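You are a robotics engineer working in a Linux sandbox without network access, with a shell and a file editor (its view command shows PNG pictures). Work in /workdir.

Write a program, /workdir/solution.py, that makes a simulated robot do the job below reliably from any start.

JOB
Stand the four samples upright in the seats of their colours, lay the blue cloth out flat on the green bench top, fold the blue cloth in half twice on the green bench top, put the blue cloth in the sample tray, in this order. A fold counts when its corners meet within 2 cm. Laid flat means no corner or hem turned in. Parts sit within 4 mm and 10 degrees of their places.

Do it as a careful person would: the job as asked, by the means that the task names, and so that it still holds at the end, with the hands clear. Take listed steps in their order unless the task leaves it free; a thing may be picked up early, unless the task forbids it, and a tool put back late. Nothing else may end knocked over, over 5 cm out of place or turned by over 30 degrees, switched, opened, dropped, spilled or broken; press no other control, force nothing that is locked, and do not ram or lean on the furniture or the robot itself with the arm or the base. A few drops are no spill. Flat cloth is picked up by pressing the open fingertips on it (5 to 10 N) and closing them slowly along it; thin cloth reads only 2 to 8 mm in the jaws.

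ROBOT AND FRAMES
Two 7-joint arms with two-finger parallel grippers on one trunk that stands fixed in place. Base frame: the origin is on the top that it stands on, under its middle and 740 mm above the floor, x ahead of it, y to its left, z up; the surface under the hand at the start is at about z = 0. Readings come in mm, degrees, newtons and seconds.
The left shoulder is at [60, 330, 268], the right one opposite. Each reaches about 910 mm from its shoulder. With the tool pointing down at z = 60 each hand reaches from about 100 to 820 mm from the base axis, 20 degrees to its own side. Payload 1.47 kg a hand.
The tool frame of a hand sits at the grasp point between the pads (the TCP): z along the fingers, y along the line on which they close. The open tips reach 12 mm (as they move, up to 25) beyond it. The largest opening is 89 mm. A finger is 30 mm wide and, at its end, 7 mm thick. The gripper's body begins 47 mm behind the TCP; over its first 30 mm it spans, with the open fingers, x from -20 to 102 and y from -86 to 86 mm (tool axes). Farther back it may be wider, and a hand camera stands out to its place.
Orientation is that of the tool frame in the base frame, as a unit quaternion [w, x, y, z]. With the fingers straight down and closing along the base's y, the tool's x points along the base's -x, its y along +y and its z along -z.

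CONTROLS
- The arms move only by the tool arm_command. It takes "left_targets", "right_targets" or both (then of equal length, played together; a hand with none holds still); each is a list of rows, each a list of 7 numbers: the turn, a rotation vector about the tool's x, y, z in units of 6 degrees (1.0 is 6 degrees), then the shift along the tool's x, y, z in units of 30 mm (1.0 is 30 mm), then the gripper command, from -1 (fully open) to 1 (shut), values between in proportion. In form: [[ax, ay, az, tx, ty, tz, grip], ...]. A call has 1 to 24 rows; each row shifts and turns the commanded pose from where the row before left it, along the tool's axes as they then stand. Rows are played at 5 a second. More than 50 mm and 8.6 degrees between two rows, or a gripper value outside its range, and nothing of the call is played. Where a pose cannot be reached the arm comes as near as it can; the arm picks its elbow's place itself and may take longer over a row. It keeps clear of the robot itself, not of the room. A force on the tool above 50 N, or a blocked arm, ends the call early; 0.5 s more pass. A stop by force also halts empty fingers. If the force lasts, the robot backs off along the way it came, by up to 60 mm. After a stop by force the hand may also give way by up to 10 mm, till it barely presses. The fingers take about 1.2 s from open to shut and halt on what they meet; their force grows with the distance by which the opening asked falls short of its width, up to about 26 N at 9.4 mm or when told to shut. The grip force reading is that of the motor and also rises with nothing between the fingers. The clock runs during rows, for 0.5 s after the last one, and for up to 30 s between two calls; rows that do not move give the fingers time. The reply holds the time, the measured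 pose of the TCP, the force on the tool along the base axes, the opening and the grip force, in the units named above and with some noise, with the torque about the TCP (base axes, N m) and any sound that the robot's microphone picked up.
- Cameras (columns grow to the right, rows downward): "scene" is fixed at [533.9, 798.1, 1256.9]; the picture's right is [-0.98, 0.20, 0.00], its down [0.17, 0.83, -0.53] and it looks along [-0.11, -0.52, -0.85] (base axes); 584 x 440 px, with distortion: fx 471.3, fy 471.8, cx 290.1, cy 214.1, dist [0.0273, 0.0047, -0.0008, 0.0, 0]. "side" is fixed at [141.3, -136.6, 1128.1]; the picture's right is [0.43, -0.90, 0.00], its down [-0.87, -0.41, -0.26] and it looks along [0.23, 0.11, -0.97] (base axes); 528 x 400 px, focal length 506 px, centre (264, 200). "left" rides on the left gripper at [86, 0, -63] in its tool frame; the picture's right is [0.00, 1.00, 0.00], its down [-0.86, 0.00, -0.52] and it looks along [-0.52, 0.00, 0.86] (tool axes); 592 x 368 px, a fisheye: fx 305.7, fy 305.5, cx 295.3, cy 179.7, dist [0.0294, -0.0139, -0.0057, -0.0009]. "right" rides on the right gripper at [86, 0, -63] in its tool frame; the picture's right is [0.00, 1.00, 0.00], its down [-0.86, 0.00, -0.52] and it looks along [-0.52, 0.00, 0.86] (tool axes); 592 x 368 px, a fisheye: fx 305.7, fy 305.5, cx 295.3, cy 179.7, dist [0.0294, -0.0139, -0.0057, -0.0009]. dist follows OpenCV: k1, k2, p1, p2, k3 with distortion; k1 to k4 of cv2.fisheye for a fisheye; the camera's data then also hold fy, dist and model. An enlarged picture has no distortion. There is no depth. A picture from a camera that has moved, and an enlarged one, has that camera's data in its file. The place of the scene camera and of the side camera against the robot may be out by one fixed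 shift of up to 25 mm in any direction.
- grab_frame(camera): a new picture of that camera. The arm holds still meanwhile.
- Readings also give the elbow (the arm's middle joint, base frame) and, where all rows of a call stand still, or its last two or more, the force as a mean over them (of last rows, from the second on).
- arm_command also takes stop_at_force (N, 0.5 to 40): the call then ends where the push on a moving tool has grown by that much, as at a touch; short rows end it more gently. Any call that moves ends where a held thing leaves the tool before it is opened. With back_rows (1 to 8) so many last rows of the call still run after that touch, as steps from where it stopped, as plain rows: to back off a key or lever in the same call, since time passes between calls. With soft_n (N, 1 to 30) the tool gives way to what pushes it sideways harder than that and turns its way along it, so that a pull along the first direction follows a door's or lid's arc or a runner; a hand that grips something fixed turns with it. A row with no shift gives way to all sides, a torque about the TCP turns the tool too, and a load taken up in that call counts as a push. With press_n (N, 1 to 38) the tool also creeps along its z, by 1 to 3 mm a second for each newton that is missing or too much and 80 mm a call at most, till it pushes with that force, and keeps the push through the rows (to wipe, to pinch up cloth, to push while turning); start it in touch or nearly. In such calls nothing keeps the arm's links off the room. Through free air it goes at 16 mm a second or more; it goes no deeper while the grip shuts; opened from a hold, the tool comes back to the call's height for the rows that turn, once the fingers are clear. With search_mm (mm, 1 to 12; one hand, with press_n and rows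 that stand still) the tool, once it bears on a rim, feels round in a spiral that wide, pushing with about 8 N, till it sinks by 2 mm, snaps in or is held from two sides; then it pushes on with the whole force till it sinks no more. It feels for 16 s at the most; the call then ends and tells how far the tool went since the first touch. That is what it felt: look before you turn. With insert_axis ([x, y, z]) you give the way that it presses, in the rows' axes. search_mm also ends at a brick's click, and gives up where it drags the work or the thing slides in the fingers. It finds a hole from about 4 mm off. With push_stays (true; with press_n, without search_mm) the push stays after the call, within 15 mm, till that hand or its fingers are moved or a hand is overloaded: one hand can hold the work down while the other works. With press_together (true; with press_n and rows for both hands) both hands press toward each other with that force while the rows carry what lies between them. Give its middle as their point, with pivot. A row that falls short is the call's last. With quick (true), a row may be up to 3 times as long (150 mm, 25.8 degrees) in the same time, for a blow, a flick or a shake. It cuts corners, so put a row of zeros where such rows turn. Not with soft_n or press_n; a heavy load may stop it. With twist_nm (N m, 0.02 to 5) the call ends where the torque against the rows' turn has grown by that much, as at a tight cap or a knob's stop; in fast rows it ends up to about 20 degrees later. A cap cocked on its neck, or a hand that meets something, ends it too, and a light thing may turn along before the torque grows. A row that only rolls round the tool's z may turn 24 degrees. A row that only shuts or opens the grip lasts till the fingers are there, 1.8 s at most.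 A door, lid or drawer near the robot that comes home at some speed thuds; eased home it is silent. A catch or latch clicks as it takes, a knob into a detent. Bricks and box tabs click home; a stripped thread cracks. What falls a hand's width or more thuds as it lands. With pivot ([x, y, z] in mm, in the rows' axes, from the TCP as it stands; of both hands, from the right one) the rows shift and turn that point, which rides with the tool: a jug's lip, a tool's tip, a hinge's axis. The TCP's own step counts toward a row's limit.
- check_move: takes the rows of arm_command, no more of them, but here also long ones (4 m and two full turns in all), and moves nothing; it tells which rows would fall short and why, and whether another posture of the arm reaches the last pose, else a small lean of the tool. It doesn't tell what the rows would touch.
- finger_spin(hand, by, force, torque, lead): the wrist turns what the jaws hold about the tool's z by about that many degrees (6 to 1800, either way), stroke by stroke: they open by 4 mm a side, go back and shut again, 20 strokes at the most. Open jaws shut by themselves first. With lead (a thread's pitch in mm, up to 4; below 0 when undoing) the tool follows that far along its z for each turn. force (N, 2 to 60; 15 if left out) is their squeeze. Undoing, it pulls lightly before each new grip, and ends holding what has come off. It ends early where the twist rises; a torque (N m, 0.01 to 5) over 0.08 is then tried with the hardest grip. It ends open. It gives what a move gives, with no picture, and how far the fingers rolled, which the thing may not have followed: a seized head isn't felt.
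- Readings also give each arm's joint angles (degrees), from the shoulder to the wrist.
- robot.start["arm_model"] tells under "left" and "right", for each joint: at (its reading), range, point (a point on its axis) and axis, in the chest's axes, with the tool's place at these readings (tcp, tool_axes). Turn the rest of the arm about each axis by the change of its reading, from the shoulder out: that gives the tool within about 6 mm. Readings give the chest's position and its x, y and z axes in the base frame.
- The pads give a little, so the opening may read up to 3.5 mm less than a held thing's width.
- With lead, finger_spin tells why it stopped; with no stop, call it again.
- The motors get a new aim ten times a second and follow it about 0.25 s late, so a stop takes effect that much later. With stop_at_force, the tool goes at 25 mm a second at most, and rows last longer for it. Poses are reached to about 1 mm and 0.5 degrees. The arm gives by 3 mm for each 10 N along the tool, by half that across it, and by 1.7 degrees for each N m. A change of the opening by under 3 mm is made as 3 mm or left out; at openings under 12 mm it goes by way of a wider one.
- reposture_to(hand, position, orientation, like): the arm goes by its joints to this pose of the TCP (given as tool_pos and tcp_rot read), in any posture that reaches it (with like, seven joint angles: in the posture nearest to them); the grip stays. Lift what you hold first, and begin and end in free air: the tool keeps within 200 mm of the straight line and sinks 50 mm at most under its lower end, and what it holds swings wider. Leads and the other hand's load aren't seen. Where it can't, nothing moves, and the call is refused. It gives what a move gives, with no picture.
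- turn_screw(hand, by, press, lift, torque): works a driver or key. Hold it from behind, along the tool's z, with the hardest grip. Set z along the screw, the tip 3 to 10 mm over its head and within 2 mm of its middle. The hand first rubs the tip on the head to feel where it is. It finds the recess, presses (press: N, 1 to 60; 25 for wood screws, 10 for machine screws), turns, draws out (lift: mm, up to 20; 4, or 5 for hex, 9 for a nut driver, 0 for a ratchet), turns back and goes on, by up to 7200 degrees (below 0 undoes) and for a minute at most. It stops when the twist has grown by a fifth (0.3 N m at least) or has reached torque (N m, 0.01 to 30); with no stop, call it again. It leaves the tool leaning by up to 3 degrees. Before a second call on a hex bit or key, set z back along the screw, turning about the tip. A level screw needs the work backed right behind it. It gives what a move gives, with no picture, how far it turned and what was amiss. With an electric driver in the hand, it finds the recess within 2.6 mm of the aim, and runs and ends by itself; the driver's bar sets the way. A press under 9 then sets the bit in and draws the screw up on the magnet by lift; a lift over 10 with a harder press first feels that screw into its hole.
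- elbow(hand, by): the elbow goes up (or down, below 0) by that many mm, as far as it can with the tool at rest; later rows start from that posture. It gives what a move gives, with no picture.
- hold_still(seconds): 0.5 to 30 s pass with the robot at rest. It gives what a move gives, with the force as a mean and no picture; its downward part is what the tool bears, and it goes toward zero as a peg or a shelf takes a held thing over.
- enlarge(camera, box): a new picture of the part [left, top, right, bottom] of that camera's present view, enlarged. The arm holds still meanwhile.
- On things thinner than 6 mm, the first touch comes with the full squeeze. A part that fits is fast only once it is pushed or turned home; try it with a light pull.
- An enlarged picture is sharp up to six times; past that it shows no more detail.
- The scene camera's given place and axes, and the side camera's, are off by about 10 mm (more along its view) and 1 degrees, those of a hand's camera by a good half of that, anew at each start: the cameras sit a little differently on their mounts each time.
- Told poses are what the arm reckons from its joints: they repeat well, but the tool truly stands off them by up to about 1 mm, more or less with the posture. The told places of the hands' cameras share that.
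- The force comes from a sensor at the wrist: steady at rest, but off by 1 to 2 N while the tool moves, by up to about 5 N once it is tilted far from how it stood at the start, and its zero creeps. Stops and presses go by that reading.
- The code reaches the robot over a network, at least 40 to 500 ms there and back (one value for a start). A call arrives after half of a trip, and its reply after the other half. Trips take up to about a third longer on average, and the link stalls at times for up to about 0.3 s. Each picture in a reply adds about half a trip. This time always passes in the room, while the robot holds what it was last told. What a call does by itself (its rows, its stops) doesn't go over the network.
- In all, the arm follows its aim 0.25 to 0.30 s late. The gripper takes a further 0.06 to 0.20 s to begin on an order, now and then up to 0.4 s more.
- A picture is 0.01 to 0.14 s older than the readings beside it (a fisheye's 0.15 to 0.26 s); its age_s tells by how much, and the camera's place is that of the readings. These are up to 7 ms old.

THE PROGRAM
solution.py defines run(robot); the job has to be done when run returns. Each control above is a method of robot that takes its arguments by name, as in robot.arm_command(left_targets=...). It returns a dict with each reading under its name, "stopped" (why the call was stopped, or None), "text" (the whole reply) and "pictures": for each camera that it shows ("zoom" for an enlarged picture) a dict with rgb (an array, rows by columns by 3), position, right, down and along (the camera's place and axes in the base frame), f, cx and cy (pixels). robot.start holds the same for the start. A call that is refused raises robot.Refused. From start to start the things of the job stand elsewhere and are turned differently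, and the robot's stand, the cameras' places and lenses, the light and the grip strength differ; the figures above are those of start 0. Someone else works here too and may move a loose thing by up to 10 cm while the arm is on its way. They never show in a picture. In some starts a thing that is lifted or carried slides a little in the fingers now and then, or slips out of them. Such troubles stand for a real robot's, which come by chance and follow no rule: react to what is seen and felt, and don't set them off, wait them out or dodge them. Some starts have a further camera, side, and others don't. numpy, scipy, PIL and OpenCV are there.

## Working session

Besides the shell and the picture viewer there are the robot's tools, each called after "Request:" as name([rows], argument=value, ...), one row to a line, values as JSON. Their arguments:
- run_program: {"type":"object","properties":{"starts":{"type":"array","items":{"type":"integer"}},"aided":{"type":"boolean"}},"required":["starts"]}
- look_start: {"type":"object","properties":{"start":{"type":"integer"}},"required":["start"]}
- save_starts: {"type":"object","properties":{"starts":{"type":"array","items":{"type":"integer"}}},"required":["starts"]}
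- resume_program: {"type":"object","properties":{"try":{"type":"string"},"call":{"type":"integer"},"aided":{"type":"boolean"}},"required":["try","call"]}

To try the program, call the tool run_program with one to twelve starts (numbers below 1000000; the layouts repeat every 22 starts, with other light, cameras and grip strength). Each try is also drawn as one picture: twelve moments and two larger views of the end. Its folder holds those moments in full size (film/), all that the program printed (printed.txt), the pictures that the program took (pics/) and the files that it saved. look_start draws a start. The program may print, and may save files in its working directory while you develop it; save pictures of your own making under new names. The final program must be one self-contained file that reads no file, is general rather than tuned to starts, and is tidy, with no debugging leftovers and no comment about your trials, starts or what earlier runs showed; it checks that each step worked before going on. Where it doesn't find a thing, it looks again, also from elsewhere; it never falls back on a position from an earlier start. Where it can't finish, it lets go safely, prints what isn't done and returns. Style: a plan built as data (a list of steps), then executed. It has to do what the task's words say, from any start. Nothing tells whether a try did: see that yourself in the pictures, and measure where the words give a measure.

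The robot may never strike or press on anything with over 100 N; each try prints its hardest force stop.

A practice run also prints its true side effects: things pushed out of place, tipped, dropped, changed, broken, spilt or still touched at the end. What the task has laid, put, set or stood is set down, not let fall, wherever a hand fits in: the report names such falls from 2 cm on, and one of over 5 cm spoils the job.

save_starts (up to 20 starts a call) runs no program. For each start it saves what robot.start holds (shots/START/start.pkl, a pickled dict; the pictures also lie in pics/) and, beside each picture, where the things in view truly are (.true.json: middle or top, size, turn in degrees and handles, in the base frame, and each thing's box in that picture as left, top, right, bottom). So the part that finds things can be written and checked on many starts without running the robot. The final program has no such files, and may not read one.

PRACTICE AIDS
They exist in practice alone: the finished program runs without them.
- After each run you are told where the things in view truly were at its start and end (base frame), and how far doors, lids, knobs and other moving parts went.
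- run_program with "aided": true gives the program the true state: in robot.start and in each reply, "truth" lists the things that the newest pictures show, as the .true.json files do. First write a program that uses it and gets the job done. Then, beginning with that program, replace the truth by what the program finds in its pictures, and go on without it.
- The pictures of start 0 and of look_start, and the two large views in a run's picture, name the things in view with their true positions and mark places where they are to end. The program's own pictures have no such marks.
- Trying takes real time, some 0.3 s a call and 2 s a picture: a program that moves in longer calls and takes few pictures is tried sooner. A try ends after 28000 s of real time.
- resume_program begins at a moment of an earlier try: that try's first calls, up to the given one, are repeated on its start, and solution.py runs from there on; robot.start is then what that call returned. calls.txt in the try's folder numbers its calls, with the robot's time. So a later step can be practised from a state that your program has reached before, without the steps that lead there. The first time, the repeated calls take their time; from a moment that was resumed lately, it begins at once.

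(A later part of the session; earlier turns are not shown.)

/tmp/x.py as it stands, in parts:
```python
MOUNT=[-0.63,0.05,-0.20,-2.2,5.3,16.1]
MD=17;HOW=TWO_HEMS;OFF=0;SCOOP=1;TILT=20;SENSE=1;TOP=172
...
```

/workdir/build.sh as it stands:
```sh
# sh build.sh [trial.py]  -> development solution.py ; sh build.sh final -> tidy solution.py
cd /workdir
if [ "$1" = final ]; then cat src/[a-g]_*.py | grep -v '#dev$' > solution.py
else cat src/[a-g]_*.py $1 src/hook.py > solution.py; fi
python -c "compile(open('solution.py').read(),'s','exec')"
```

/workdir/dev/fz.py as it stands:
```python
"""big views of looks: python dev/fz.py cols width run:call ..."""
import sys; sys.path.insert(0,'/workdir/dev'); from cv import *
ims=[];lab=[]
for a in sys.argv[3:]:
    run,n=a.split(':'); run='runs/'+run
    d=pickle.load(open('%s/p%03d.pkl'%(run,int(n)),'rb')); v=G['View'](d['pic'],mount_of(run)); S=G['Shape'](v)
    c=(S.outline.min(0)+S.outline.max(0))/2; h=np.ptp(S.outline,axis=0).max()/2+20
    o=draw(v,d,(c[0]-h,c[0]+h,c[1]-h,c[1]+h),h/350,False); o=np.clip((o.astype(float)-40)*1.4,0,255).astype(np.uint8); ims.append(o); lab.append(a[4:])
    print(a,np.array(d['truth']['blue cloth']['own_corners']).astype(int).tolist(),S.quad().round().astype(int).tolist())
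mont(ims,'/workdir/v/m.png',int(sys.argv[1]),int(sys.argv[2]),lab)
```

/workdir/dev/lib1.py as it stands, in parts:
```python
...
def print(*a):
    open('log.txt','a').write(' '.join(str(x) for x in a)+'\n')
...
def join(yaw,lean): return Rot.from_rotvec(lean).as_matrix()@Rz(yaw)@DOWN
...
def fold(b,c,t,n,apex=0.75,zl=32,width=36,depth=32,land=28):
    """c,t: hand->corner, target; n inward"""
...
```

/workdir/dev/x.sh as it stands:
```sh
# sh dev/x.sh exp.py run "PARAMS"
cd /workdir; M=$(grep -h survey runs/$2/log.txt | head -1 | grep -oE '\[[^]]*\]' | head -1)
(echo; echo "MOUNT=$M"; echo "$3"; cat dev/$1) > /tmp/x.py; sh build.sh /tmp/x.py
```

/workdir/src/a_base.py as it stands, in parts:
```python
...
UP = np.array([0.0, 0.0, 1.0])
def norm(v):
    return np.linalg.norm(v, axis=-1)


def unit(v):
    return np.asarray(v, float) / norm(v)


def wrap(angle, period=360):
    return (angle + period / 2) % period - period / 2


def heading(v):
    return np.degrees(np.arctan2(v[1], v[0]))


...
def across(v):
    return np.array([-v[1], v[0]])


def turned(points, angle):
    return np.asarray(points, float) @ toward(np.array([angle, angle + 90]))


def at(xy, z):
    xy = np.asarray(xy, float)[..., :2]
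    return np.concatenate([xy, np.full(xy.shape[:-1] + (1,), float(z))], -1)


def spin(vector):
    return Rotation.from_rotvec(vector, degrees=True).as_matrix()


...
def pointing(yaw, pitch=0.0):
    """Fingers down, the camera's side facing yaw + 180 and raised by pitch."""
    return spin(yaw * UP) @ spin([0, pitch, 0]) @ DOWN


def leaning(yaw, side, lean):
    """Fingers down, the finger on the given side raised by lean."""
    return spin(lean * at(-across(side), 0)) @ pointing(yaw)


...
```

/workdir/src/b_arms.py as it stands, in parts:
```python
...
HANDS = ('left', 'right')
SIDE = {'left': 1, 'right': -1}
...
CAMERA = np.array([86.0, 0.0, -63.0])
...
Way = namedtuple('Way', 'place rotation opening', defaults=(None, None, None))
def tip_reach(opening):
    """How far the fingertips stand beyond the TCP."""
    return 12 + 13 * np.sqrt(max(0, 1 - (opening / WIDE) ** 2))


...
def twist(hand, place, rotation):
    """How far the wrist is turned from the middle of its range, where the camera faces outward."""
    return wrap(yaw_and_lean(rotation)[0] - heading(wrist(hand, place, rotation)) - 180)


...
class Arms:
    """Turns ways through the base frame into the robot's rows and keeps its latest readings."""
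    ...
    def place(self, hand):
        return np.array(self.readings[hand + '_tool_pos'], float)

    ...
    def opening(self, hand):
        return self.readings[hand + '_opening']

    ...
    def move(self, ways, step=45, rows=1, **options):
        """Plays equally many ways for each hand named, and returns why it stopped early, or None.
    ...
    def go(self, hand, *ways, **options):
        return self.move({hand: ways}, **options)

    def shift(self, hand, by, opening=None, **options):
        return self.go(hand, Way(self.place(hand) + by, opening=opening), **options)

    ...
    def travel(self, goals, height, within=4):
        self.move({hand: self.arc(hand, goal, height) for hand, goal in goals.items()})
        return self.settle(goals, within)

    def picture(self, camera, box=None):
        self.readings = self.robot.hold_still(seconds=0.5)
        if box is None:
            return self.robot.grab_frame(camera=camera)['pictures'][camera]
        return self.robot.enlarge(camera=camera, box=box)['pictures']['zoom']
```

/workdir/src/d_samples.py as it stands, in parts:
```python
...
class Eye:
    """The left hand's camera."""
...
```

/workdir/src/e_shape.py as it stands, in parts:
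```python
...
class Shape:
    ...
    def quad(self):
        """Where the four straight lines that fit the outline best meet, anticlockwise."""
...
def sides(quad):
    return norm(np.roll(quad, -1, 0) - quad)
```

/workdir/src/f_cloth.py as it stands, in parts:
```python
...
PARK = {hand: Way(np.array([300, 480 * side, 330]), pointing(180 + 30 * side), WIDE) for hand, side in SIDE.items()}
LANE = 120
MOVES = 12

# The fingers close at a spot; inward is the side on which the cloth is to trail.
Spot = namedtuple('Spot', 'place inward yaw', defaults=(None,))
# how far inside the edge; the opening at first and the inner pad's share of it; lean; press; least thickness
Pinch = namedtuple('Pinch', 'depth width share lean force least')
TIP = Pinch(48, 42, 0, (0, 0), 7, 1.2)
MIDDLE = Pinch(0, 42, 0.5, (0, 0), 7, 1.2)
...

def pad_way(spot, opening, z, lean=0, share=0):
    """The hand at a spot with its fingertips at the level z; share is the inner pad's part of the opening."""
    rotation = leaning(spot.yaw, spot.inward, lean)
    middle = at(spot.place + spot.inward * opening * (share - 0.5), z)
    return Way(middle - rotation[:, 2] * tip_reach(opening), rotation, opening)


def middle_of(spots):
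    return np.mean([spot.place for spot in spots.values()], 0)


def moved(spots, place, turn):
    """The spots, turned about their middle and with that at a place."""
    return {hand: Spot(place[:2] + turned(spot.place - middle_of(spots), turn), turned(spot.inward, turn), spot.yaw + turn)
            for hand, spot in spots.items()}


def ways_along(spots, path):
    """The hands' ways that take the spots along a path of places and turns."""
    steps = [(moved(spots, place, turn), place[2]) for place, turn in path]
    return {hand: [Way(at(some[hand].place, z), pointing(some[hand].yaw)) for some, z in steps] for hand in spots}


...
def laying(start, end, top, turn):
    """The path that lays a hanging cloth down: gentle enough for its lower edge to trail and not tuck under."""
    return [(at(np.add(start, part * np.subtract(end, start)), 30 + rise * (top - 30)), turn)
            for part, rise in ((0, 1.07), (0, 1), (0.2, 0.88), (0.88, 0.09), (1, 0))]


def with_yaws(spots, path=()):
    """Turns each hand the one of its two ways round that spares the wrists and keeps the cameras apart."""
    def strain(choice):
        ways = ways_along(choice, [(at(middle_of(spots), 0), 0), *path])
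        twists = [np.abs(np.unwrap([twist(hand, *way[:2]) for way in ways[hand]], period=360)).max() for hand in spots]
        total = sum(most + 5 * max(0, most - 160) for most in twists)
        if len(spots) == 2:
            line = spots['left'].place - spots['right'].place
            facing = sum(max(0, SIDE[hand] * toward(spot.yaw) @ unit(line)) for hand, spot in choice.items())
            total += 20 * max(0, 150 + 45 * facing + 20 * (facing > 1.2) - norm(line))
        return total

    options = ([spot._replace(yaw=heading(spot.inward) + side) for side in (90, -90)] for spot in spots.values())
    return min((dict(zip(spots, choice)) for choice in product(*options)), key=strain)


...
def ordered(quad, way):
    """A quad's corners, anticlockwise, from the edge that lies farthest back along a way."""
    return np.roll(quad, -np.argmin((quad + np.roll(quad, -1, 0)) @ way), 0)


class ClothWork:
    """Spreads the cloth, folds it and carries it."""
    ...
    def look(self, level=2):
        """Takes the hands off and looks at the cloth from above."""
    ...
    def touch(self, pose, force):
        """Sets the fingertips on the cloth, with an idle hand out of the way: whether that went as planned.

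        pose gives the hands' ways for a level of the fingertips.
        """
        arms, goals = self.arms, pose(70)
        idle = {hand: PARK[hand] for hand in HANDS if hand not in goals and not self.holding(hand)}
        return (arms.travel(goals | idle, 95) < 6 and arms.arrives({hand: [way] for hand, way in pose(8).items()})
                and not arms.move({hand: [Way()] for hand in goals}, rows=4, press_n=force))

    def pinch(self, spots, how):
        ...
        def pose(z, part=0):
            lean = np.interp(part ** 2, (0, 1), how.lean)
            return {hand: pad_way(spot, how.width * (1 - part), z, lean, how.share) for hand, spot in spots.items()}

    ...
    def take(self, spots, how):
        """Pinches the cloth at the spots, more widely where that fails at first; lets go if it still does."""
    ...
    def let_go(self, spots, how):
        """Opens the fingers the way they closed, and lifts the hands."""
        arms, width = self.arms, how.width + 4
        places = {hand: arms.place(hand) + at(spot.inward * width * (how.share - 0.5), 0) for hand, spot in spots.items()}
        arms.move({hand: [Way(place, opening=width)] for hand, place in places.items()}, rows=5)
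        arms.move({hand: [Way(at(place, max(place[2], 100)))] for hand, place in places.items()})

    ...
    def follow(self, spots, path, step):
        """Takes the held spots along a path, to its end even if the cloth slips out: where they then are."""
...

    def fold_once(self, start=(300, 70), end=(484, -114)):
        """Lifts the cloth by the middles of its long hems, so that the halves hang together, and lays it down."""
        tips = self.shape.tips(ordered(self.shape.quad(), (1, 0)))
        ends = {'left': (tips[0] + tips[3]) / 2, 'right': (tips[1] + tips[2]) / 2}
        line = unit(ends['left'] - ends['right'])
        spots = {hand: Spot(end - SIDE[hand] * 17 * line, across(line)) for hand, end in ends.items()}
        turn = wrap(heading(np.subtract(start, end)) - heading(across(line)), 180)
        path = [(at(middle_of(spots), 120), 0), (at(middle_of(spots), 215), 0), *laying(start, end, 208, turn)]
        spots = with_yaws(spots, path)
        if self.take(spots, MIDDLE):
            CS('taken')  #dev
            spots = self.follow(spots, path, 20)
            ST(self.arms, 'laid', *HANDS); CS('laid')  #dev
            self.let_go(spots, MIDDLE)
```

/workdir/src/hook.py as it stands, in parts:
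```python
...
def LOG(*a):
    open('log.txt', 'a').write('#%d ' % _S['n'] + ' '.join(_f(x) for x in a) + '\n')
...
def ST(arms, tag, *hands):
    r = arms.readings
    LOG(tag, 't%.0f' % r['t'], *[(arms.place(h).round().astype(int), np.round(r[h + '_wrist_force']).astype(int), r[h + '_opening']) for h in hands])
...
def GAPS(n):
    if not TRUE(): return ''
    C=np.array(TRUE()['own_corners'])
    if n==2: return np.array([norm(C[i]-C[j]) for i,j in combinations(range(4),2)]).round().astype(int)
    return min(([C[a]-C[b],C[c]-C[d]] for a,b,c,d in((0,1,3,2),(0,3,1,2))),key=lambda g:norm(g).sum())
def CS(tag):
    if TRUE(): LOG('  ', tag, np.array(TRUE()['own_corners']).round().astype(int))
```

```bash
cd /workdir && cat runs/046_start3/log.txt | cut -c1-300
```

```text
#5 look 0.53 (((470,129,8),(253,-93,1),(245,-103,1),(467,117,7)),0.51,15.0)
#5 [[471,126],[241,-101],[384,-235],[608,-12.9]] [324,196,315,195] ([3.0,12.0,1.00],[8.0,10.0,0.00])
#5 ([484,-112],[0.70,0.72],136) ([391,-21.0],[0.72,-0.70],45.7)
#10 pinched t270 ([484,-112,26],[0,0,6],2.0)
#11 tilted t271 ([490,-118,29],[0,0,10],2.0)
#17 pinched t284 ([389,-20,26],[-1,2,5],5.9)
#17    taken [[475,111,10],[270,-98,1],[261,-110,1],[471,100,9]]
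#18 hang t286 ([390,-20,182],[0,0,0],5.9) ([489,-120,177],[0,-1,0],2.0)
#22    hang [[428,67,61],[337,-21,64],[330,-16,46],[421,54,65]]
#23 laid t294 ([474,66,30],[0,0,0],5.9) ([574,-31,30],[0,-1,3],2.0)
#23    laid [[406,82,1],[358,-19,2],[345,-26,1],[408,70,1]]
#35 look 0.30 (((405,81,1),(356,-20,2),(344,-26,1),(407,70,1)),0.29,34.0)
#35 [193,154,192,210] [112,123,11,13,103,115]
#35 END real 348
```

```bash
cd /workdir && M=042_start3 python dev/fz.py 2 1200 046_start3:5 046_start3:35 >/dev/null; python - <<'E'
import cv2,glob
a=cv2.imread('v/m.png'); b=[cv2.imread(f) for f in ('runs/046_start3/p020.jpg','runs/046_start3/p022.jpg')]
import numpy as np
b=np.hstack([cv2.resize(x,(a.shape[1]//2,420)) for x in b]); cv2.imwrite('v/m.png',np.vstack([a[:,:b.shape[1]],b]))
E
```

```text
(no output)
```

View /workdir/v/m.png

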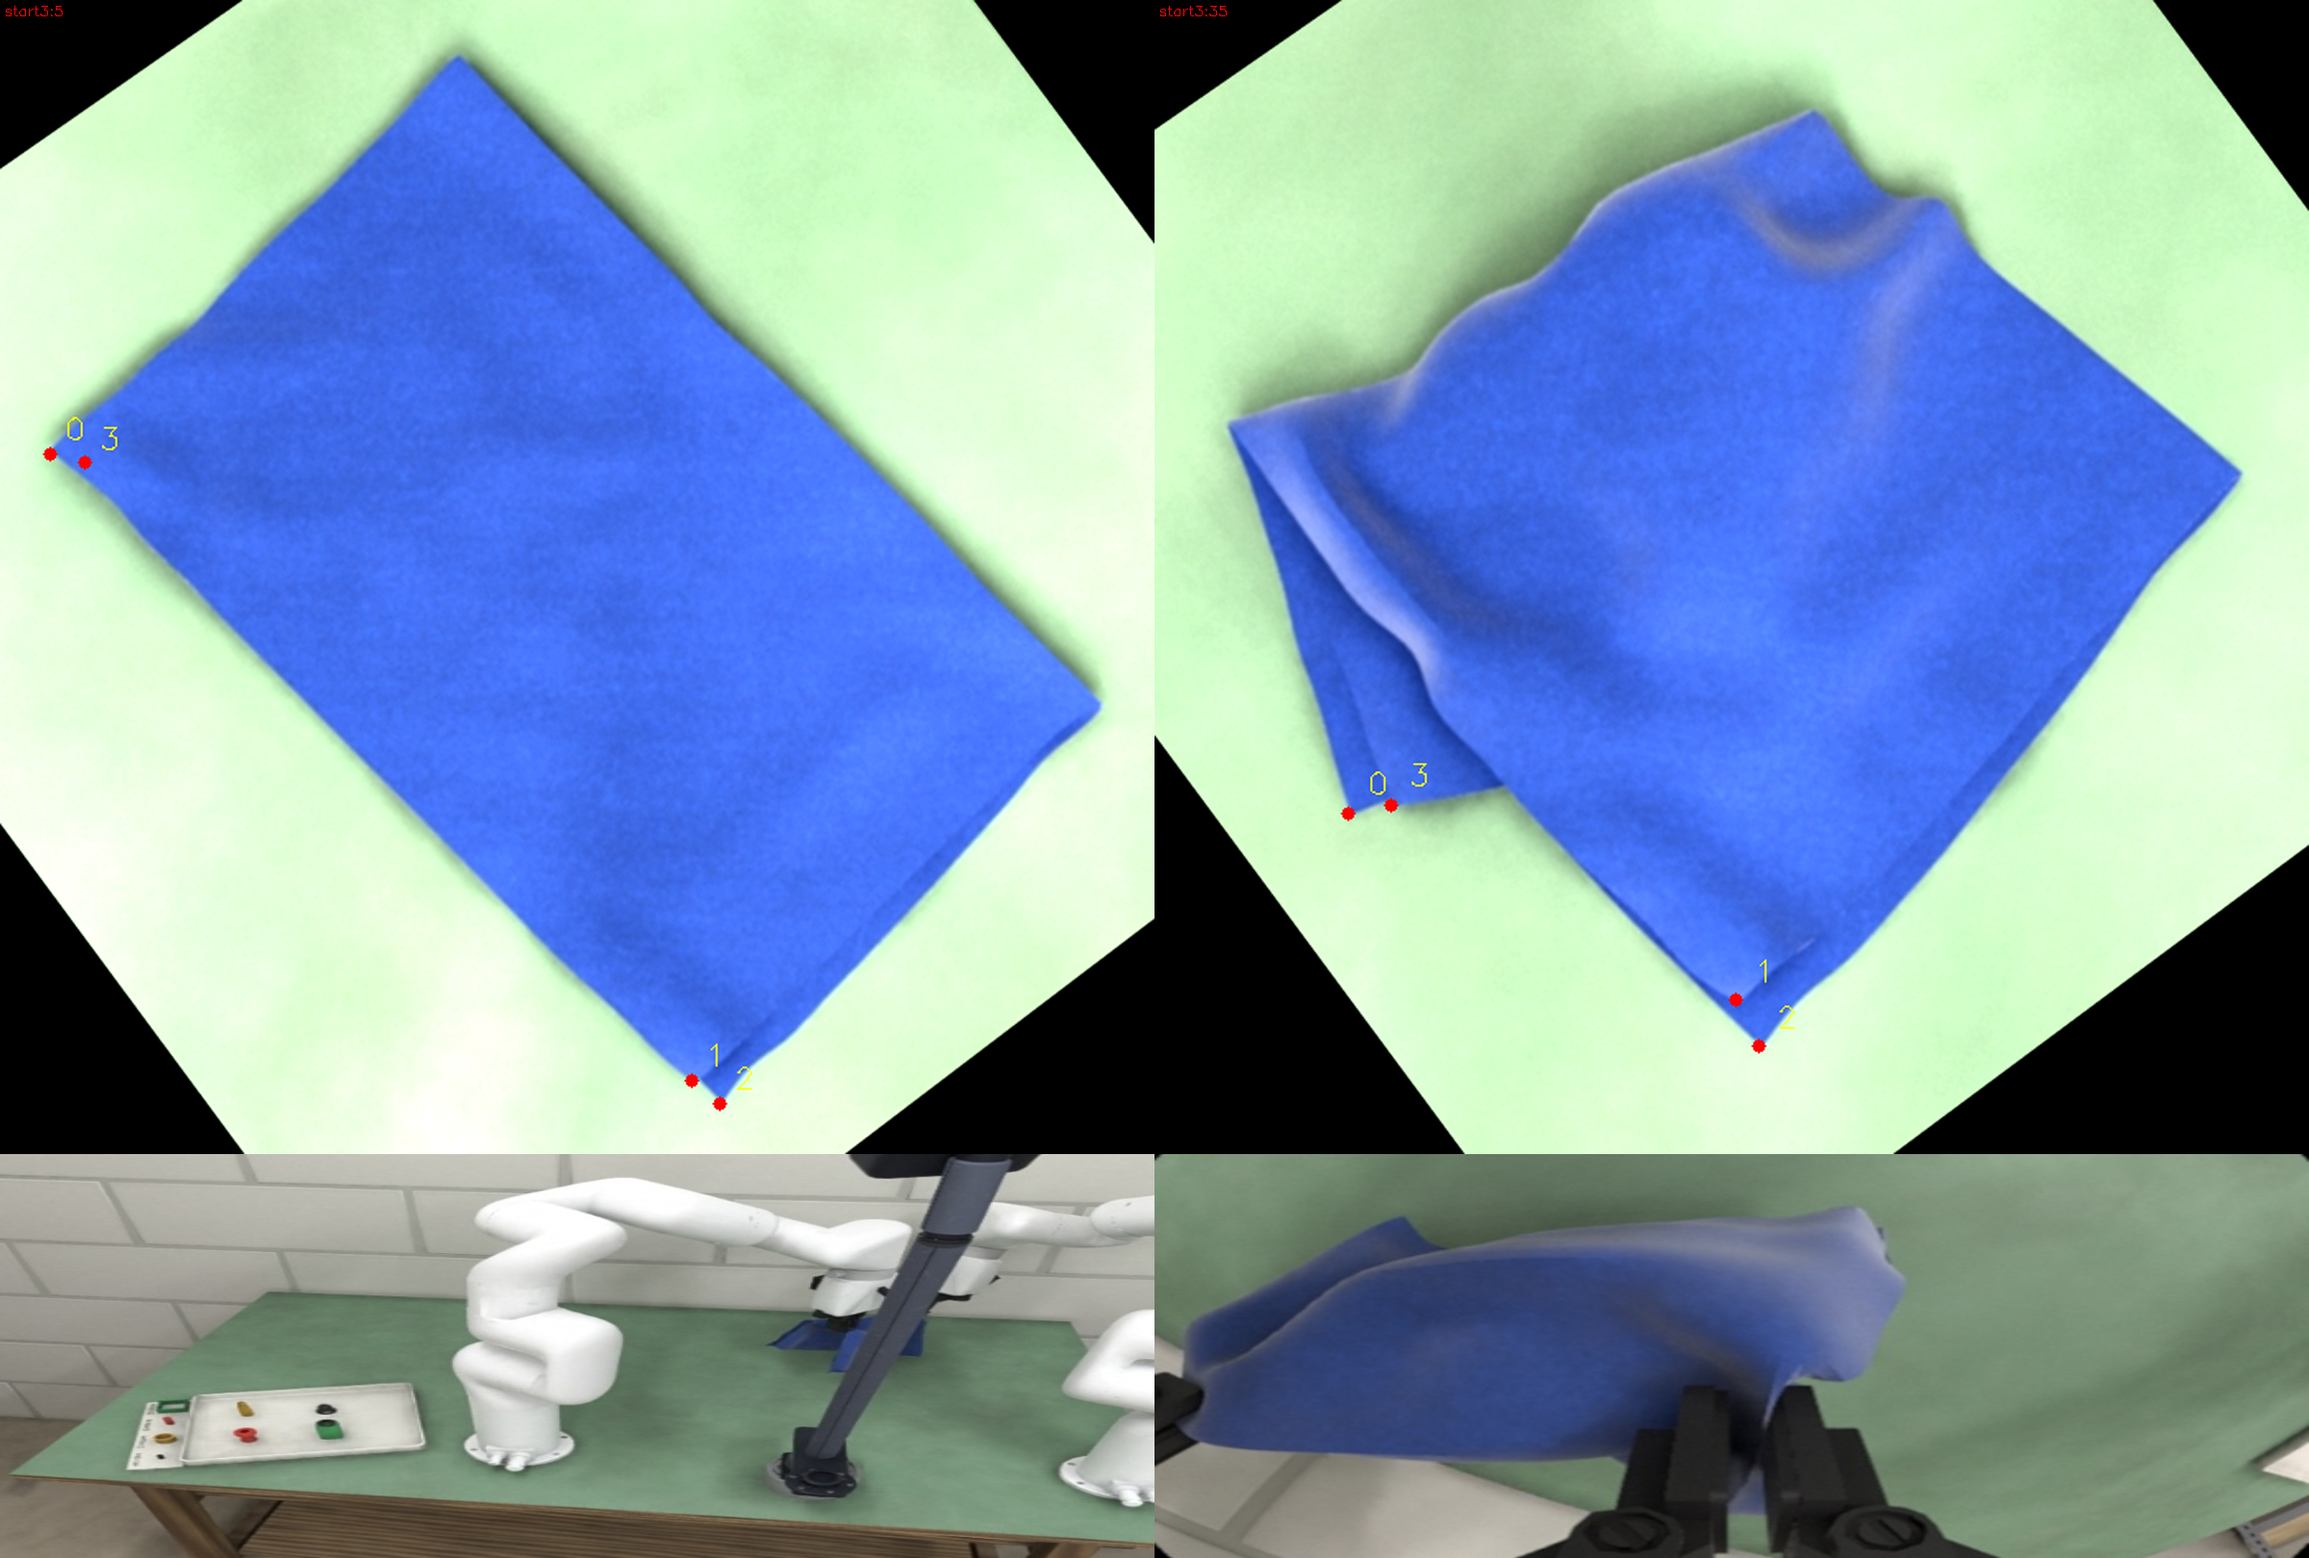

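```bash
cd /workdir && cat > dev/e28.py <<'E'

def trial(robot):
    arms = Arms(robot); eye = Eye(arms); cw=ClothWork(arms,eye)
    eye.mount=np.array(MOUNT)
    s=cw.look(); q=ordered(s.quad(),(1,-1)); LOG(q, sides(q), GAPS(1))
    P=(q[0]+q[1])/2; M=(q[2]+q[3])/2; inw=unit(M-P); u=across(inw)   # lay along u
    def pose(place,yaw,w,z,tilt):
        R=pointing(yaw,-tilt); return Way(at(place,z)-tip_reach(w)*R[:,2],R,w)
    yl=heading(inw); yr=yl+180
    if SLIDE:
        a=P+SD*inw
        cw.touch(lambda z:{'left':pose(a,yl,SW,z,0)},5)
        arms.go('left',Way(arms.place('left')+at(SLIDE*inw,0)),step=4,press_n=5); CS('slid')
        arms.shift('left',70*UP); CS('lifted')
        s=cw.look(); q=ordered(s.quad(),(1,-1)); LOG(q, sides(q), GAPS(1)); P=(q[0]+q[1])/2; M=(q[2]+q[3])/2
    p=P+PD*inw; m=M-MD*inw
    def poses(z,w=42): return {'left':pose(p,yl,w,z,TILT),'right':pose(m,yr,w,z,0)}
    if not cw.touch(poses,F): return
    st=[poses(0,w) for w in np.linspace(42,0,7)[1:]]
    arms.move({h:[x[h]._replace(place=at(x[h].place,arms.place(h)[2])) for x in st] for h in HANDS},press_n=F)
    arms.move({h:[Way()] for h in HANDS}); ST(arms,'pinched',*HANDS); CS('taken')
    spots={'left':Spot(p,u,yl),'right':Spot(m,u,yr)}; c=middle_of(spots)
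    start,end=c-SENSE*40*u,c+SENSE*170*u
    path=[(at(c,100),0),(at(c,TOP*1.07),0),*laying(start,end,TOP,0)]
    W=ways_along(spots,path)
    arms.move({h:w[:3] for h,w in W.items()},20); ST(arms,'hang',*HANDS); arms.picture('left'); CS('hang')
    arms.move({h:w[3:] for h,w in W.items()},20); ST(arms,'laid',*HANDS); CS('laid')
    cw.let_go(moved(spots,*path[-1]),MIDDLE)
    s=cw.look(); LOG(sides(s.quad()),GAPS(2))
E
sh dev/x.sh e28.py 042_start3 "MD=17;PD=13;SLIDE=20;SD=30;SW=42;TILT=4;SENSE=1;TOP=172;F=8"
```

```text
(no output)
```

Request:
resume_program(try="044_start3", call=115, aided=true)

```text
start 3: the program ran to its end; ended at 325 s after 36 calls; force stops 1, the hardest at 57 N; side effects: none; picture: runs/047_start3/film.png
truly, at the start (base frame, mm): green handle middle [58.0, 554.0, 30.0], turned -161.0 degrees; red runner middle [31.0, 646.0, 20.0], turned -161.0 degrees; brass ferrule middle [114.0, 680.0, 27.0], turned -161.0 degrees; black end cap middle [141.0, 589.0, 16.0], turned -161.0 degrees; blue cloth middle [171.0, -41.0, 23.0], its own corners [[192.0, -47.0, 9.0], [187.0, -146.0, 29.0], [211.0, -95.0, 53.0], [71.0, 73.0, 2.0]], 23% lying open; green bench top top [295.0, 245.0, 0.0], turned -90.0 degrees; sample tray top [95.0, 599.0, 4.0], turned -161.0 degrees; sample tray middle [85.0, 627.0, 14.0], turned -161.0 degrees
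truly, at the end (base frame, mm): green handle middle [58.0, 554.0, 30.0], turned -161.0 degrees; red runner middle [31.0, 646.0, 20.0], turned -161.0 degrees; brass ferrule middle [114.0, 680.0, 27.0], turned -161.0 degrees; black end cap middle [141.0, 589.0, 16.0], turned -161.0 degrees; blue cloth middle [455.0, 3.0, 3.0], its own corners [[354.0, -33.0, 1.0], [335.0, -21.0, 1.0], [329.0, -36.0, 1.0], [353.0, -39.0, 1.0]], 28% lying open; green bench top top [295.0, 245.0, 0.0], turned -90.0 degrees; sample tray top [95.0, 599.0, 4.0], turned -161.0 degrees
```

```bash
cd /workdir && cat > dev/lv.sh <<'E'
# log and views of the newest run: sh dev/lv.sh [mountrun] [cols]
cd /workdir; r=$(ls -d runs/* | tail -1); cut -c1-${W:-260} $r/log.txt
M=${1:-042_start3} python dev/fz.py ${2:-3} ${PW:-430} $(grep ' look ' $r/log.txt | sed -E "s/^#([0-9]+) .*/${r#runs/}:\1/" | tail -n +${SKIP:-2}) >/dev/null
E
sh dev/lv.sh 042_start3 2
```

```text
#5 look 0.52 (((470,129,8),(253,-93,1),(245,-103,1),(467,117,7)),0.51,15.0)
#5 [[471,126],[242,-102],[385,-235],[608,-13.1]] [324,196,314,195] ([3.0,12.0,1.00],[8.0,10.0,0.00])
#10    slid [[477,118,10],[263,-98,1],[255,-107,1],[474,106,8]]
#11    lifted [[478,118,9],[263,-98,1],[255,-108,1],[475,106,8]]
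#17 look 0.52 (((478,118,9),(263,-98,1),(255,-108,1),(475,106,8)),0.50,10.0)
#17 [[481,115],[253,-109],[391,-244],[617,-21.5]] [320,194,317,192] ([3.0,12.0,1.00],[8.0,10.0,0.00])
#23 pinched t300 ([375,-6,28],[0,-1,8],6.5) ([492,-122,26],[-1,-1,8],7.9)
#23    taken [[464,107,6],[277,-86,2],[263,-96,1],[467,100,6]]
#24 hang t302 ([347,-34,176],[0,0,0],5.9) ([463,-151,178],[-1,0,-1],2.3)
#26    hang [[349,-18,6],[329,-36,25],[322,-37,5],[351,-22,7]]
#28   STOPPED stopped in row 8 (right hand): the force on the tool passed its limit at 57 N (the readings are from after the stop) (hand on the other arm); the commanded pose is now the measured one
#28 laid t311 ([421,22,94],[3,0,0],5.2) ([554,-24,96],[-2,2,-1],2.3)
#28    laid [[361,-21,1],[352,2,15],[337,-19,3],[360,-27,1]]
#36 look 0.29 (((354,-33,1),(335,-21,1),(329,-36,1),(353,-39,1)),0.28,21.0)
#36 [219,175,191,163] [22,25,6,16,25,24]
#36 END real 189
```

View /workdir/v/m.png

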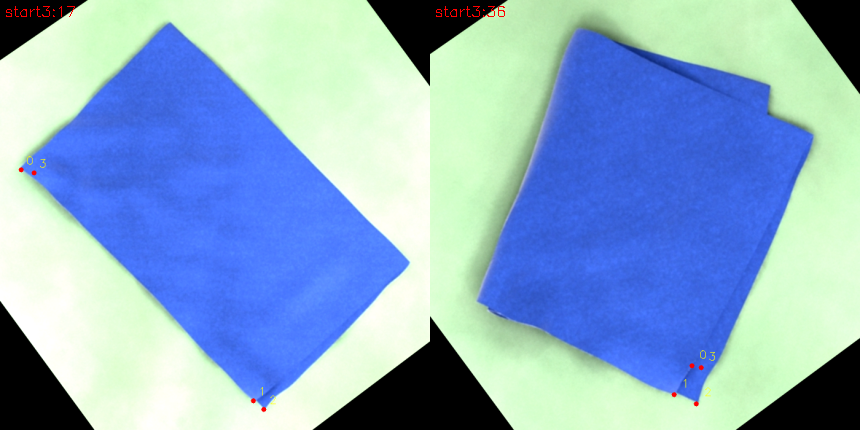

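```bash
cd /workdir && python - <<'E'
s=open('src/f_cloth.py').read()
i=s.index('    def fold_once')
s=s[:i]+'''    def fold(self, fold):
        """Lifts the cloth by the middles of its long sides, so that the halves hang together, and lays it down."""
        quad = self.shape.quad()
        quad = np.roll(quad, -np.argmax(sides(quad)[:2] + sides(quad)[2:]), 0)
        tips = self.shape.tips(quad)
        middle = tips.mean(0)
        rays = [unit(tip - middle) for tip in tips]
        line = unit(rays[0] + rays[1] - rays[2] - rays[3])
        line *= np.sign(line @ [-1, 3])
        half = np.mean(np.sort(sides(quad))[:2]) / 2 - fold.inset
        way = np.subtract(fold.end, fold.start)
        turn = wrap(heading(way) - heading(across(line)), 180)
        middle = middle - fold.lead * unit(turned(way, -turn))
        spots = {hand: Spot(middle + SIDE[hand] * half * line, across(line), heading(-SIDE[hand] * line)) for hand in HANDS}
        path = [(at(middle, 0.6 * fold.top), 0), (at(middle, 1.04 * fold.top), 0), *laying(fold.start, fold.end, fold.top, turn)]
        LOG('fold', spots, turn)  #dev
        if self.take(spots, fold.pinch):
            CS('taken')  #dev
            spots = self.follow(spots, path, 20)
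            ST(self.arms, 'laid', *HANDS); CS('laid')  #dev
            self.let_go(spots, fold.pinch)
'''
s=s.replace("'depth width share lean force least')","'depth width share lean force least tilt', defaults=(0,))")
s=s.replace('''def pad_way(spot, opening, z, lean=0, share=0):
    """The hand at a spot with its fingertips at the level z; share is the inner pad's part of the opening."""
    rotation = leaning(spot.yaw, spot.inward, lean)
''','''Fold = namedtuple('Fold', 'pinch inset lead top start end')
RIDGE = Pinch(0, 42, 0.5, (0, 0), 8, 3.3, 4)
FIRST = Fold(MIDDLE, 15, 0, 208, (270, 40), (454, -144))
SECOND = Fold(RIDGE, 12, 0, 170, (330, -20), (540, -20))


def pad_way(spot, opening, z, lean=0, share=0, tilt=0):
    """The hand at a spot with its fingertips at the level z; share is the inner pad's part of the opening."""
    rotation = leaning(spot.yaw, spot.inward, lean) @ spin([0, -tilt, 0])
''')
s=s.replace("z, lean, how.share) for","z, lean, how.share, how.tilt) for")
open('src/f_cloth.py','w').write(s)
E
cat > dev/e29.py <<'E'

def trial(robot):
    arms = Arms(robot); eye = Eye(arms); cw=ClothWork(arms,eye)
    eye.mount=np.array(MOUNT)
    cw.look()
    for n,f in ((1,FIRST._replace(**A)),(2,SECOND._replace(**B))):
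        if n in DO:
            cw.fold(f); s=cw.look(); q=s.quad(); LOG('FOLD',sides(q),q,GAPS(n))
E
python - <<'E'
G={}; import glob
exec(''.join(open(f).read() for f in sorted(glob.glob('/workdir/src/[a-f]_*.py'))),G)
import numpy as np
print(np.round(G['pointing'](30,-4)-G['pointing'](30)@G['spin']([0,-4,0]),4))
E
sh dev/x.sh e29.py 042_start3 "A={};B={};DO=(1,2)"
```

```text
[[0. 0. 0.]
 [0. 0. 0.]
 [0. 0. 0.]]
```

Request:
resume_program(try="042_start3", call=96, aided=true)

```text
start 3: the program ran to its end; ended at 294 s after 36 calls; force stops 2, the hardest at 65 N; side effects: none; picture: runs/048_start3/film.png
truly, at the start (base frame, mm): green handle middle [58.0, 554.0, 30.0], turned -161.0 degrees; red runner middle [31.0, 646.0, 20.0], turned -161.0 degrees; brass ferrule middle [114.0, 680.0, 27.0], turned -161.0 degrees; black end cap middle [141.0, 589.0, 16.0], turned -161.0 degrees; blue cloth middle [171.0, -41.0, 23.0], its own corners [[192.0, -47.0, 9.0], [187.0, -146.0, 29.0], [211.0, -95.0, 53.0], [71.0, 73.0, 2.0]], 23% lying open; green bench top top [295.0, 245.0, 0.0], turned -90.0 degrees; sample tray top [95.0, 599.0, 4.0], turned -161.0 degrees; sample tray middle [85.0, 627.0, 14.0], turned -161.0 degrees
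truly, at the end (base frame, mm): green handle middle [58.0, 554.0, 30.0], turned -161.0 degrees; red runner middle [31.0, 646.0, 20.0], turned -161.0 degrees; brass ferrule middle [114.0, 680.0, 27.0], turned -161.0 degrees; black end cap middle [141.0, 589.0, 16.0], turned -161.0 degrees; blue cloth middle [279.0, -131.0, 13.0], its own corners [[266.0, 13.0, 1.0], [303.0, -117.0, 14.0], [256.0, -105.0, 10.0], [290.0, 27.0, 1.0]], 24% lying open; green bench top top [295.0, 245.0, 0.0], turned -90.0 degrees; sample tray top [95.0, 599.0, 4.0], turned -161.0 degrees
```

```bash
cd /workdir && sh dev/lv.sh 042_start3 2
```

```text
#5 look 1.01 (((208,150,1),(209,-156,1),(589,-172,1),(593,136,1)),0.97,13.0)
#5 fold {left:([404,129],[-1.00,0.03],-91.7) right:([396,-151],[-1.00,0.03],88.3)} -43.3
#11 pinched t232 ([404,129,26],[-1,0,8],2.0) ([396,-150,27],[-1,0,7],2.0)
#11    taken [[228,151,1],[249,-162,1],[584,-173,1],[579,139,1]]
#14   STOPPED stopped in row 4 (left hand): the held thing left the tool; the commanded pose is now the measured one
#16 laid t255 ([552,-44,31],[0,0,0],0.00) ([355,-243,29],[-1,0,2],1.60)
#16    laid [[266,13,1],[294,-120,10],[257,-105,11],[290,27,1]]
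#23 look 0.24 (((266,13,1),(303,-117,14),(256,-105,10),(290,27,1)),0.24,50.0)
#23 FOLD [206,6.5,298,211] [[154,-99.8],[296,-249],[301,-246],[302,51.7]] ([-24.0,-14.0,0.00],[47.0,-12.0,4.0])
#23 fold {left:([316,-110],[-0.56,0.83],-146) right:([248,-156],[-0.56,0.83],33.9)} 56.1
#25   short 11 right [247,-157,93.4,394] [60,-35,-28,172,-18,39,-160]
#26   STOPPED stopped in row 2 (left hand): the force on the tool passed its limit at 55 N (the readings are from after the stop) (hand on the other arm); the commanded pose is now the measured one
#27   short 9 left [318,-109,93.4,214] [-67,-26,123,121,37,47,64]
#27   short 11 right [247,-157,93.4,394] [60,-35,-28,172,-19,39,-159]
#28   STOPPED stopped in row 2 (left hand): the force on the tool passed its limit at 65 N (the readings are from after the stop) (hand on the other arm); the commanded pose is now the measured one
#36 look 0.24 (((266,13,1),(303,-117,14),(256,-105,10),(290,27,1)),0.24,50.0)
#36 FOLD [205,8.3,297,210] [[155,-99.5],[294,-249],[302,-245],[301,51.3]] [136,119,28,49,145,137]
#36 END real 190
```

View /workdir/v/m.png

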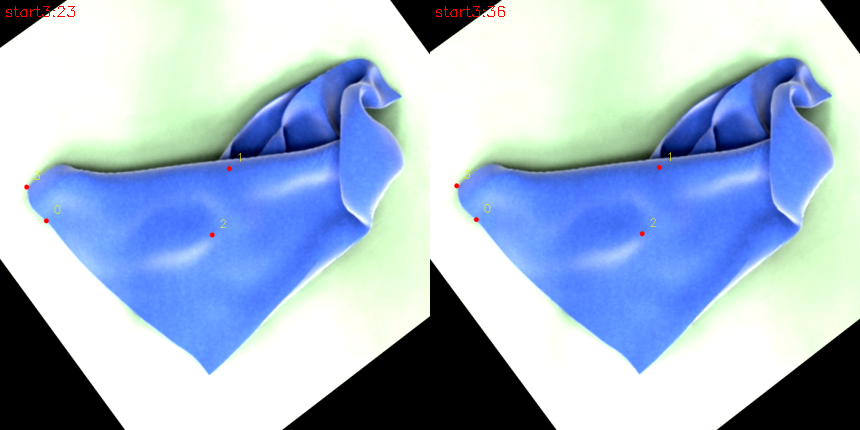

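```bash
cd /workdir && sed -n 104,114p runs/048_start3/calls.txt | cut -c1-200; grep -h "left the tool" runs/*/log.txt -c | paste -sd' '; grep "left the tool" runs/*/log.txt | cut -c1-90
python - <<'E'
s=open('src/f_cloth.py').read()
s=s.replace("""        return (arms.travel(goals | idle, 95) < 6 and""","""        apart = all(norm(a.place - b.place) > 155 for a, b in combinations(goals.values(), 2))
        return (apart and arms.travel(goals | idle, 95) < 6
                and""").replace("""in pose(8).items()})
                and not""","""in pose(8).items()})
                and not""")
open('src/f_cloth.py','w').write(s)
E
sed -i 's/            cw.fold(f); s=cw.look(); q=s.quad(); LOG(.FOLD.,sides(q),q,GAPS(n))/&\n            if n==1 and not 0.47<s.spread<0.57: break/' dev/e29.py; sh dev/x.sh e29.py 042_start3 "A={};B={};DO=(1,2)"
```

```text
104 222.8 s arm_command
105 224.3 s arm_command
106 230.6 s arm_command
107 231.5 s arm_command
108 237.0 s arm_command
109 242.5 s arm_command
110 243.8 s arm_command
111 249.3 s arm_command
112 254.8 s arm_command
113 257.8 s arm_command
114 259.1 s arm_command
0 0 0 1 0 1 0 0 0 0 0 0 0 0 0 0 0 0 0 0 0 0 0 0 0 0 0 0 0 0 0 0 0 0 0 0 0 0 0 0 0 0 0 0 0 0 0 0 0 0 0 0 0 0 0 0 0 0 0 0 0 0 0 0 0 1 0 1 0 0 1 0 0 0 0 0 0 0 0 0 0 0 0 0 1
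runs/007_start2/log.txt:stopped stopped in row 19 (right hand): the held thing left the to
runs/007_start21/log.txt:stopped stopped in row 22 (left hand): the held thing left the to
runs/038_start5/log.txt:#31   STOPPED stopped in row 2 (right hand): the held thing left t
runs/039_start2/log.txt:#77   STOPPED stopped in row 3 (left hand): the held thing left th
runs/040_start1/log.txt:#107   STOPPED stopped in row 4 (right hand): the held thing left 
runs/048_start3/log.txt:#14   STOPPED stopped in row 4 (left hand): the held thing left th
```

Request:
resume_program(try="042_start3", call=96, aided=true)

```text
start 3: the program ran to its end; ended at 269 s after 23 calls; force stops 0; side effects: none; picture: runs/049_start3/film.png
truly, at the start (base frame, mm): green handle middle [58.0, 554.0, 30.0], turned -161.0 degrees; red runner middle [31.0, 646.0, 20.0], turned -161.0 degrees; brass ferrule middle [114.0, 680.0, 27.0], turned -161.0 degrees; black end cap middle [141.0, 589.0, 16.0], turned -161.0 degrees; blue cloth middle [171.0, -41.0, 23.0], its own corners [[192.0, -47.0, 9.0], [187.0, -146.0, 29.0], [211.0, -95.0, 53.0], [71.0, 73.0, 2.0]], 23% lying open; green bench top top [295.0, 245.0, 0.0], turned -90.0 degrees; sample tray top [95.0, 599.0, 4.0], turned -161.0 degrees; sample tray middle [85.0, 627.0, 14.0], turned -161.0 degrees
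truly, at the end (base frame, mm): green handle middle [58.0, 554.0, 30.0], turned -161.0 degrees; red runner middle [31.0, 646.0, 20.0], turned -161.0 degrees; brass ferrule middle [114.0, 680.0, 27.0], turned -161.0 degrees; black end cap middle [141.0, 589.0, 16.0], turned -161.0 degrees; blue cloth middle [274.0, -129.0, 13.0], its own corners [[209.0, -10.0, 1.0], [334.0, -103.0, 8.0], [300.0, -65.0, 1.0], [225.0, 21.0, 1.0]], 24% lying open; green bench top top [295.0, 245.0, 0.0], turned -90.0 degrees; sample tray top [95.0, 599.0, 4.0], turned -161.0 degrees
```

```bash
cd /workdir && sh dev/lv.sh 042_start3 2
```

```text
#5 look 1.01 (((208,150,1),(209,-156,1),(589,-172,1),(593,136,1)),0.97,13.0)
#5 fold {left:([404,129],[-1.00,0.03],-91.7) right:([396,-151],[-1.00,0.03],88.3)} -43.3
#11 pinched t233 ([404,128,26],[-1,0,9],2.0) ([396,-151,26],[-1,0,7],7.9)
#11    taken [[228,155,1],[226,-158,1],[582,-175,1],[580,137,1]]
#14   STOPPED stopped in row 3 (left hand): the held thing left the tool; the commanded pose is now the measured one
#16 laid t256 ([552,-44,31],[0,0,0],0.00) ([356,-243,32],[-1,0,2],1.60)
#16    laid [[208,-12,1],[337,-111,8],[305,-69,1],[224,20,1]]
#23 look 0.25 (((209,-10,1),(334,-103,8),(300,-65,1),(225,21,1)),0.24,53.0)
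#23 FOLD [264,114,240,181] [[156,-134],[387,-263],[365,-151],[215,37.2]] ([-16.0,-31.0,0.00],[34.0,-38.0,7.0])
#23 END real 184
```

```bash
cd /workdir && python - <<'E'
s=open('src/f_cloth.py').read()
s=s.replace("across(line), heading(-SIDE[hand] * line)) for hand in HANDS}","across(line)) for hand in HANDS}")
s=s.replace("        LOG('fold', spots, turn)","        spots = with_yaws(spots, path)\n        LOG('fold', spots, turn, [[round(twist(h, *w[:2])) for w in ways_along(spots, path)[h][1::2]] for h in HANDS])")
s=s.replace("line *= np.sign(line @ [-1, 3])","line *= np.sign(line[1])")
s=s.replace("208, (270, 40), (454, -144))","208, (519, 0), (353, -200))")
open('src/f_cloth.py','w').write(s)
E
sh dev/x.sh e29.py 042_start3 "A={};B={};DO=(1,2)"
```

```text
(no output)
```

Request:
resume_program(try="042_start3", call=96, aided=true)

```text
start 3: the program ran to its end; ended at 319 s after 47 calls; force stops 1, the hardest at 50 N; side effects: none; picture: runs/050_start3/film.png
truly, at the start (base frame, mm): green handle middle [58.0, 554.0, 30.0], turned -161.0 degrees; red runner middle [31.0, 646.0, 20.0], turned -161.0 degrees; brass ferrule middle [114.0, 680.0, 27.0], turned -161.0 degrees; black end cap middle [141.0, 589.0, 16.0], turned -161.0 degrees; blue cloth middle [171.0, -41.0, 23.0], its own corners [[192.0, -47.0, 9.0], [187.0, -146.0, 29.0], [211.0, -95.0, 53.0], [71.0, 73.0, 2.0]], 23% lying open; green bench top top [295.0, 245.0, 0.0], turned -90.0 degrees; sample tray top [95.0, 599.0, 4.0], turned -161.0 degrees; sample tray middle [85.0, 627.0, 14.0], turned -161.0 degrees
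truly, at the end (base frame, mm): green handle middle [58.0, 554.0, 30.0], turned -161.0 degrees; red runner middle [31.0, 646.0, 20.0], turned -161.0 degrees; brass ferrule middle [114.0, 680.0, 27.0], turned -161.0 degrees; black end cap middle [141.0, 589.0, 16.0], turned -161.0 degrees; blue cloth middle [399.0, -135.0, 5.0], its own corners [[363.0, 28.0, 1.0], [522.0, -193.0, 12.0], [570.0, -162.0, 1.0], [365.0, 27.0, 1.0]], 45% lying open; green bench top top [295.0, 245.0, 0.0], turned -90.0 degrees; sample tray top [95.0, 599.0, 4.0], turned -161.0 degrees
```

```bash
cd /workdir && sh dev/lv.sh 042_start3 2
```

```text
#5 look 1.01 (((208,150,1),(209,-156,1),(589,-172,1),(593,136,1)),0.97,13.0)
#5 fold {left:([404,129],[-1.00,0.03],88.3) right:([396,-151],[-1.00,0.03],88.3)} 52.0 ((-61,-5,24),(-120,-63,-48))
#10 pinched t230 ([404,128,26],[0,0,7],2.0) ([396,-151,26],[-1,0,7],6.8)
#10    taken [[227,152,1],[226,-159,1],[579,-177,1],[579,136,1]]
#11   STOPPED stopped in row 24 (right hand): the force on the tool passed its limit at 50 N (the readings are from after the stop); the commanded pose is now the measured one
#12 laid t240 ([246,-111,30],[1,0,0],2.0) ([461,-290,32],[0,1,1],2.0)
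#12    laid [[350,31,1],[551,-203,10],[589,-170,1],[352,34,1]]
#19 look 0.51 (((350,31,1),(551,-201,14),(589,-170,1),(352,34,1)),0.50,24.0)
#19 FOLD [310,193,317,196] [[224,-112],[464,-309],[595,-167],[352,36.7]] ([-2.0,-3.0,0.00],[-38.0,-31.0,13.0])
#19 fold {left:([462,-73.5],[-0.77,0.64],230) right:([352,-204],[-0.77,0.64],50.1)} 39.9 ((95,134,120),(-153,-130,-116))
#24 pinched t263 ([463,-73,27],[0,1,8],2.0) ([353,-205,26],[1,-1,8],1.60)
#31 pinched t287 ([463,-73,27],[0,-1,8],8.8) ([352,-206,27],[1,0,7],0.00)
#38 pinched t301 ([351,-205,27],[0,0,8],11.5)
#42   short 8 left [463,-73.3,100,230] [20,30,27,103,-12,50,101]
#47 look 0.46 (((363,28,1),(522,-193,12),(570,-162,1),(365,27,1)),0.45,30.0)
#47 FOLD [262,219,289,190] [[236,-114],[421,-299],[586,-155],[362,28.3]] [272,281,2,58,270,279]
#47 END real 312
```

View /workdir/v/m.png

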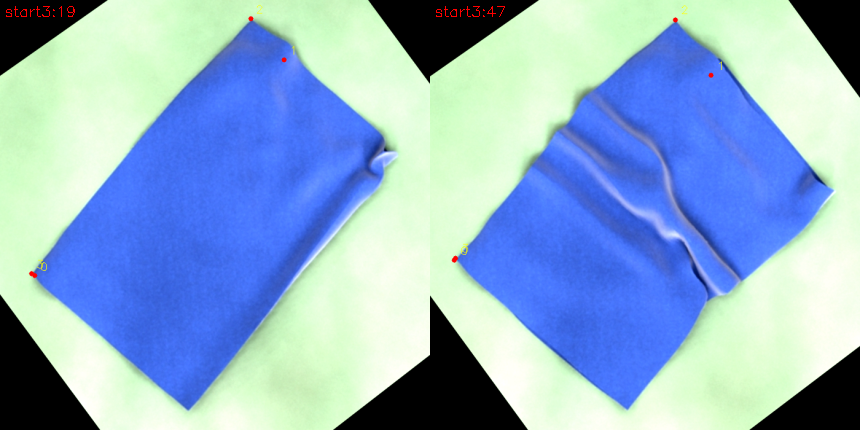

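```bash
cd /workdir && python - <<'E'
s=open('src/f_cloth.py').read()
s=s.replace("15, 0, 208, (519, 0), (353, -200))","17, 5.5, 208, (480, -25), (327, -207))")
s=s.replace("""        total = sum(most + 5 * max(0, most - 160) for most in twists)
""","""        farthest = max((way.place + way.rotation @ CAMERA)[0] for hand in spots for way in ways[hand])
        total = sum(most + 5 * max(0, most - 160) for most in twists) + 20 * max(0, farthest - FARTHEST)
""")
s=s.replace("LANE = 120\n","LANE = 120\nFARTHEST = 625\n")
s=s.replace("spares the wrists and keeps the cameras apart.","spares the wrists and keeps the cameras clear.")
open('src/f_cloth.py','w').write(s)
E
sh dev/x.sh e29.py 042_start3 "A={};B={};DO=(1,2)"
```

```text
(no output)
```

Request:
resume_program(try="042_start3", call=96, aided=true)

```text
start 3: the program ran to its end; ended at 325 s after 48 calls; force stops 0; side effects: none; picture: runs/051_start3/film.png
truly, at the start (base frame, mm): green handle middle [58.0, 554.0, 30.0], turned -161.0 degrees; red runner middle [31.0, 646.0, 20.0], turned -161.0 degrees; brass ferrule middle [114.0, 680.0, 27.0], turned -161.0 degrees; black end cap middle [141.0, 589.0, 16.0], turned -161.0 degrees; blue cloth middle [171.0, -41.0, 23.0], its own corners [[192.0, -47.0, 9.0], [187.0, -146.0, 29.0], [211.0, -95.0, 53.0], [71.0, 73.0, 2.0]], 23% lying open; green bench top top [295.0, 245.0, 0.0], turned -90.0 degrees; sample tray top [95.0, 599.0, 4.0], turned -161.0 degrees; sample tray middle [85.0, 627.0, 14.0], turned -161.0 degrees
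truly, at the end (base frame, mm): green handle middle [58.0, 554.0, 30.0], turned -161.0 degrees; red runner middle [31.0, 646.0, 20.0], turned -161.0 degrees; brass ferrule middle [114.0, 680.0, 27.0], turned -161.0 degrees; black end cap middle [141.0, 589.0, 16.0], turned -161.0 degrees; blue cloth middle [375.0, -139.0, 5.0], its own corners [[337.0, 17.0, 1.0], [532.0, -164.0, 6.0], [530.0, -152.0, 2.0], [334.0, 5.0, 2.0]], 41% lying open; green bench top top [295.0, 245.0, 0.0], turned -90.0 degrees; sample tray top [95.0, 599.0, 4.0], turned -161.0 degrees
```

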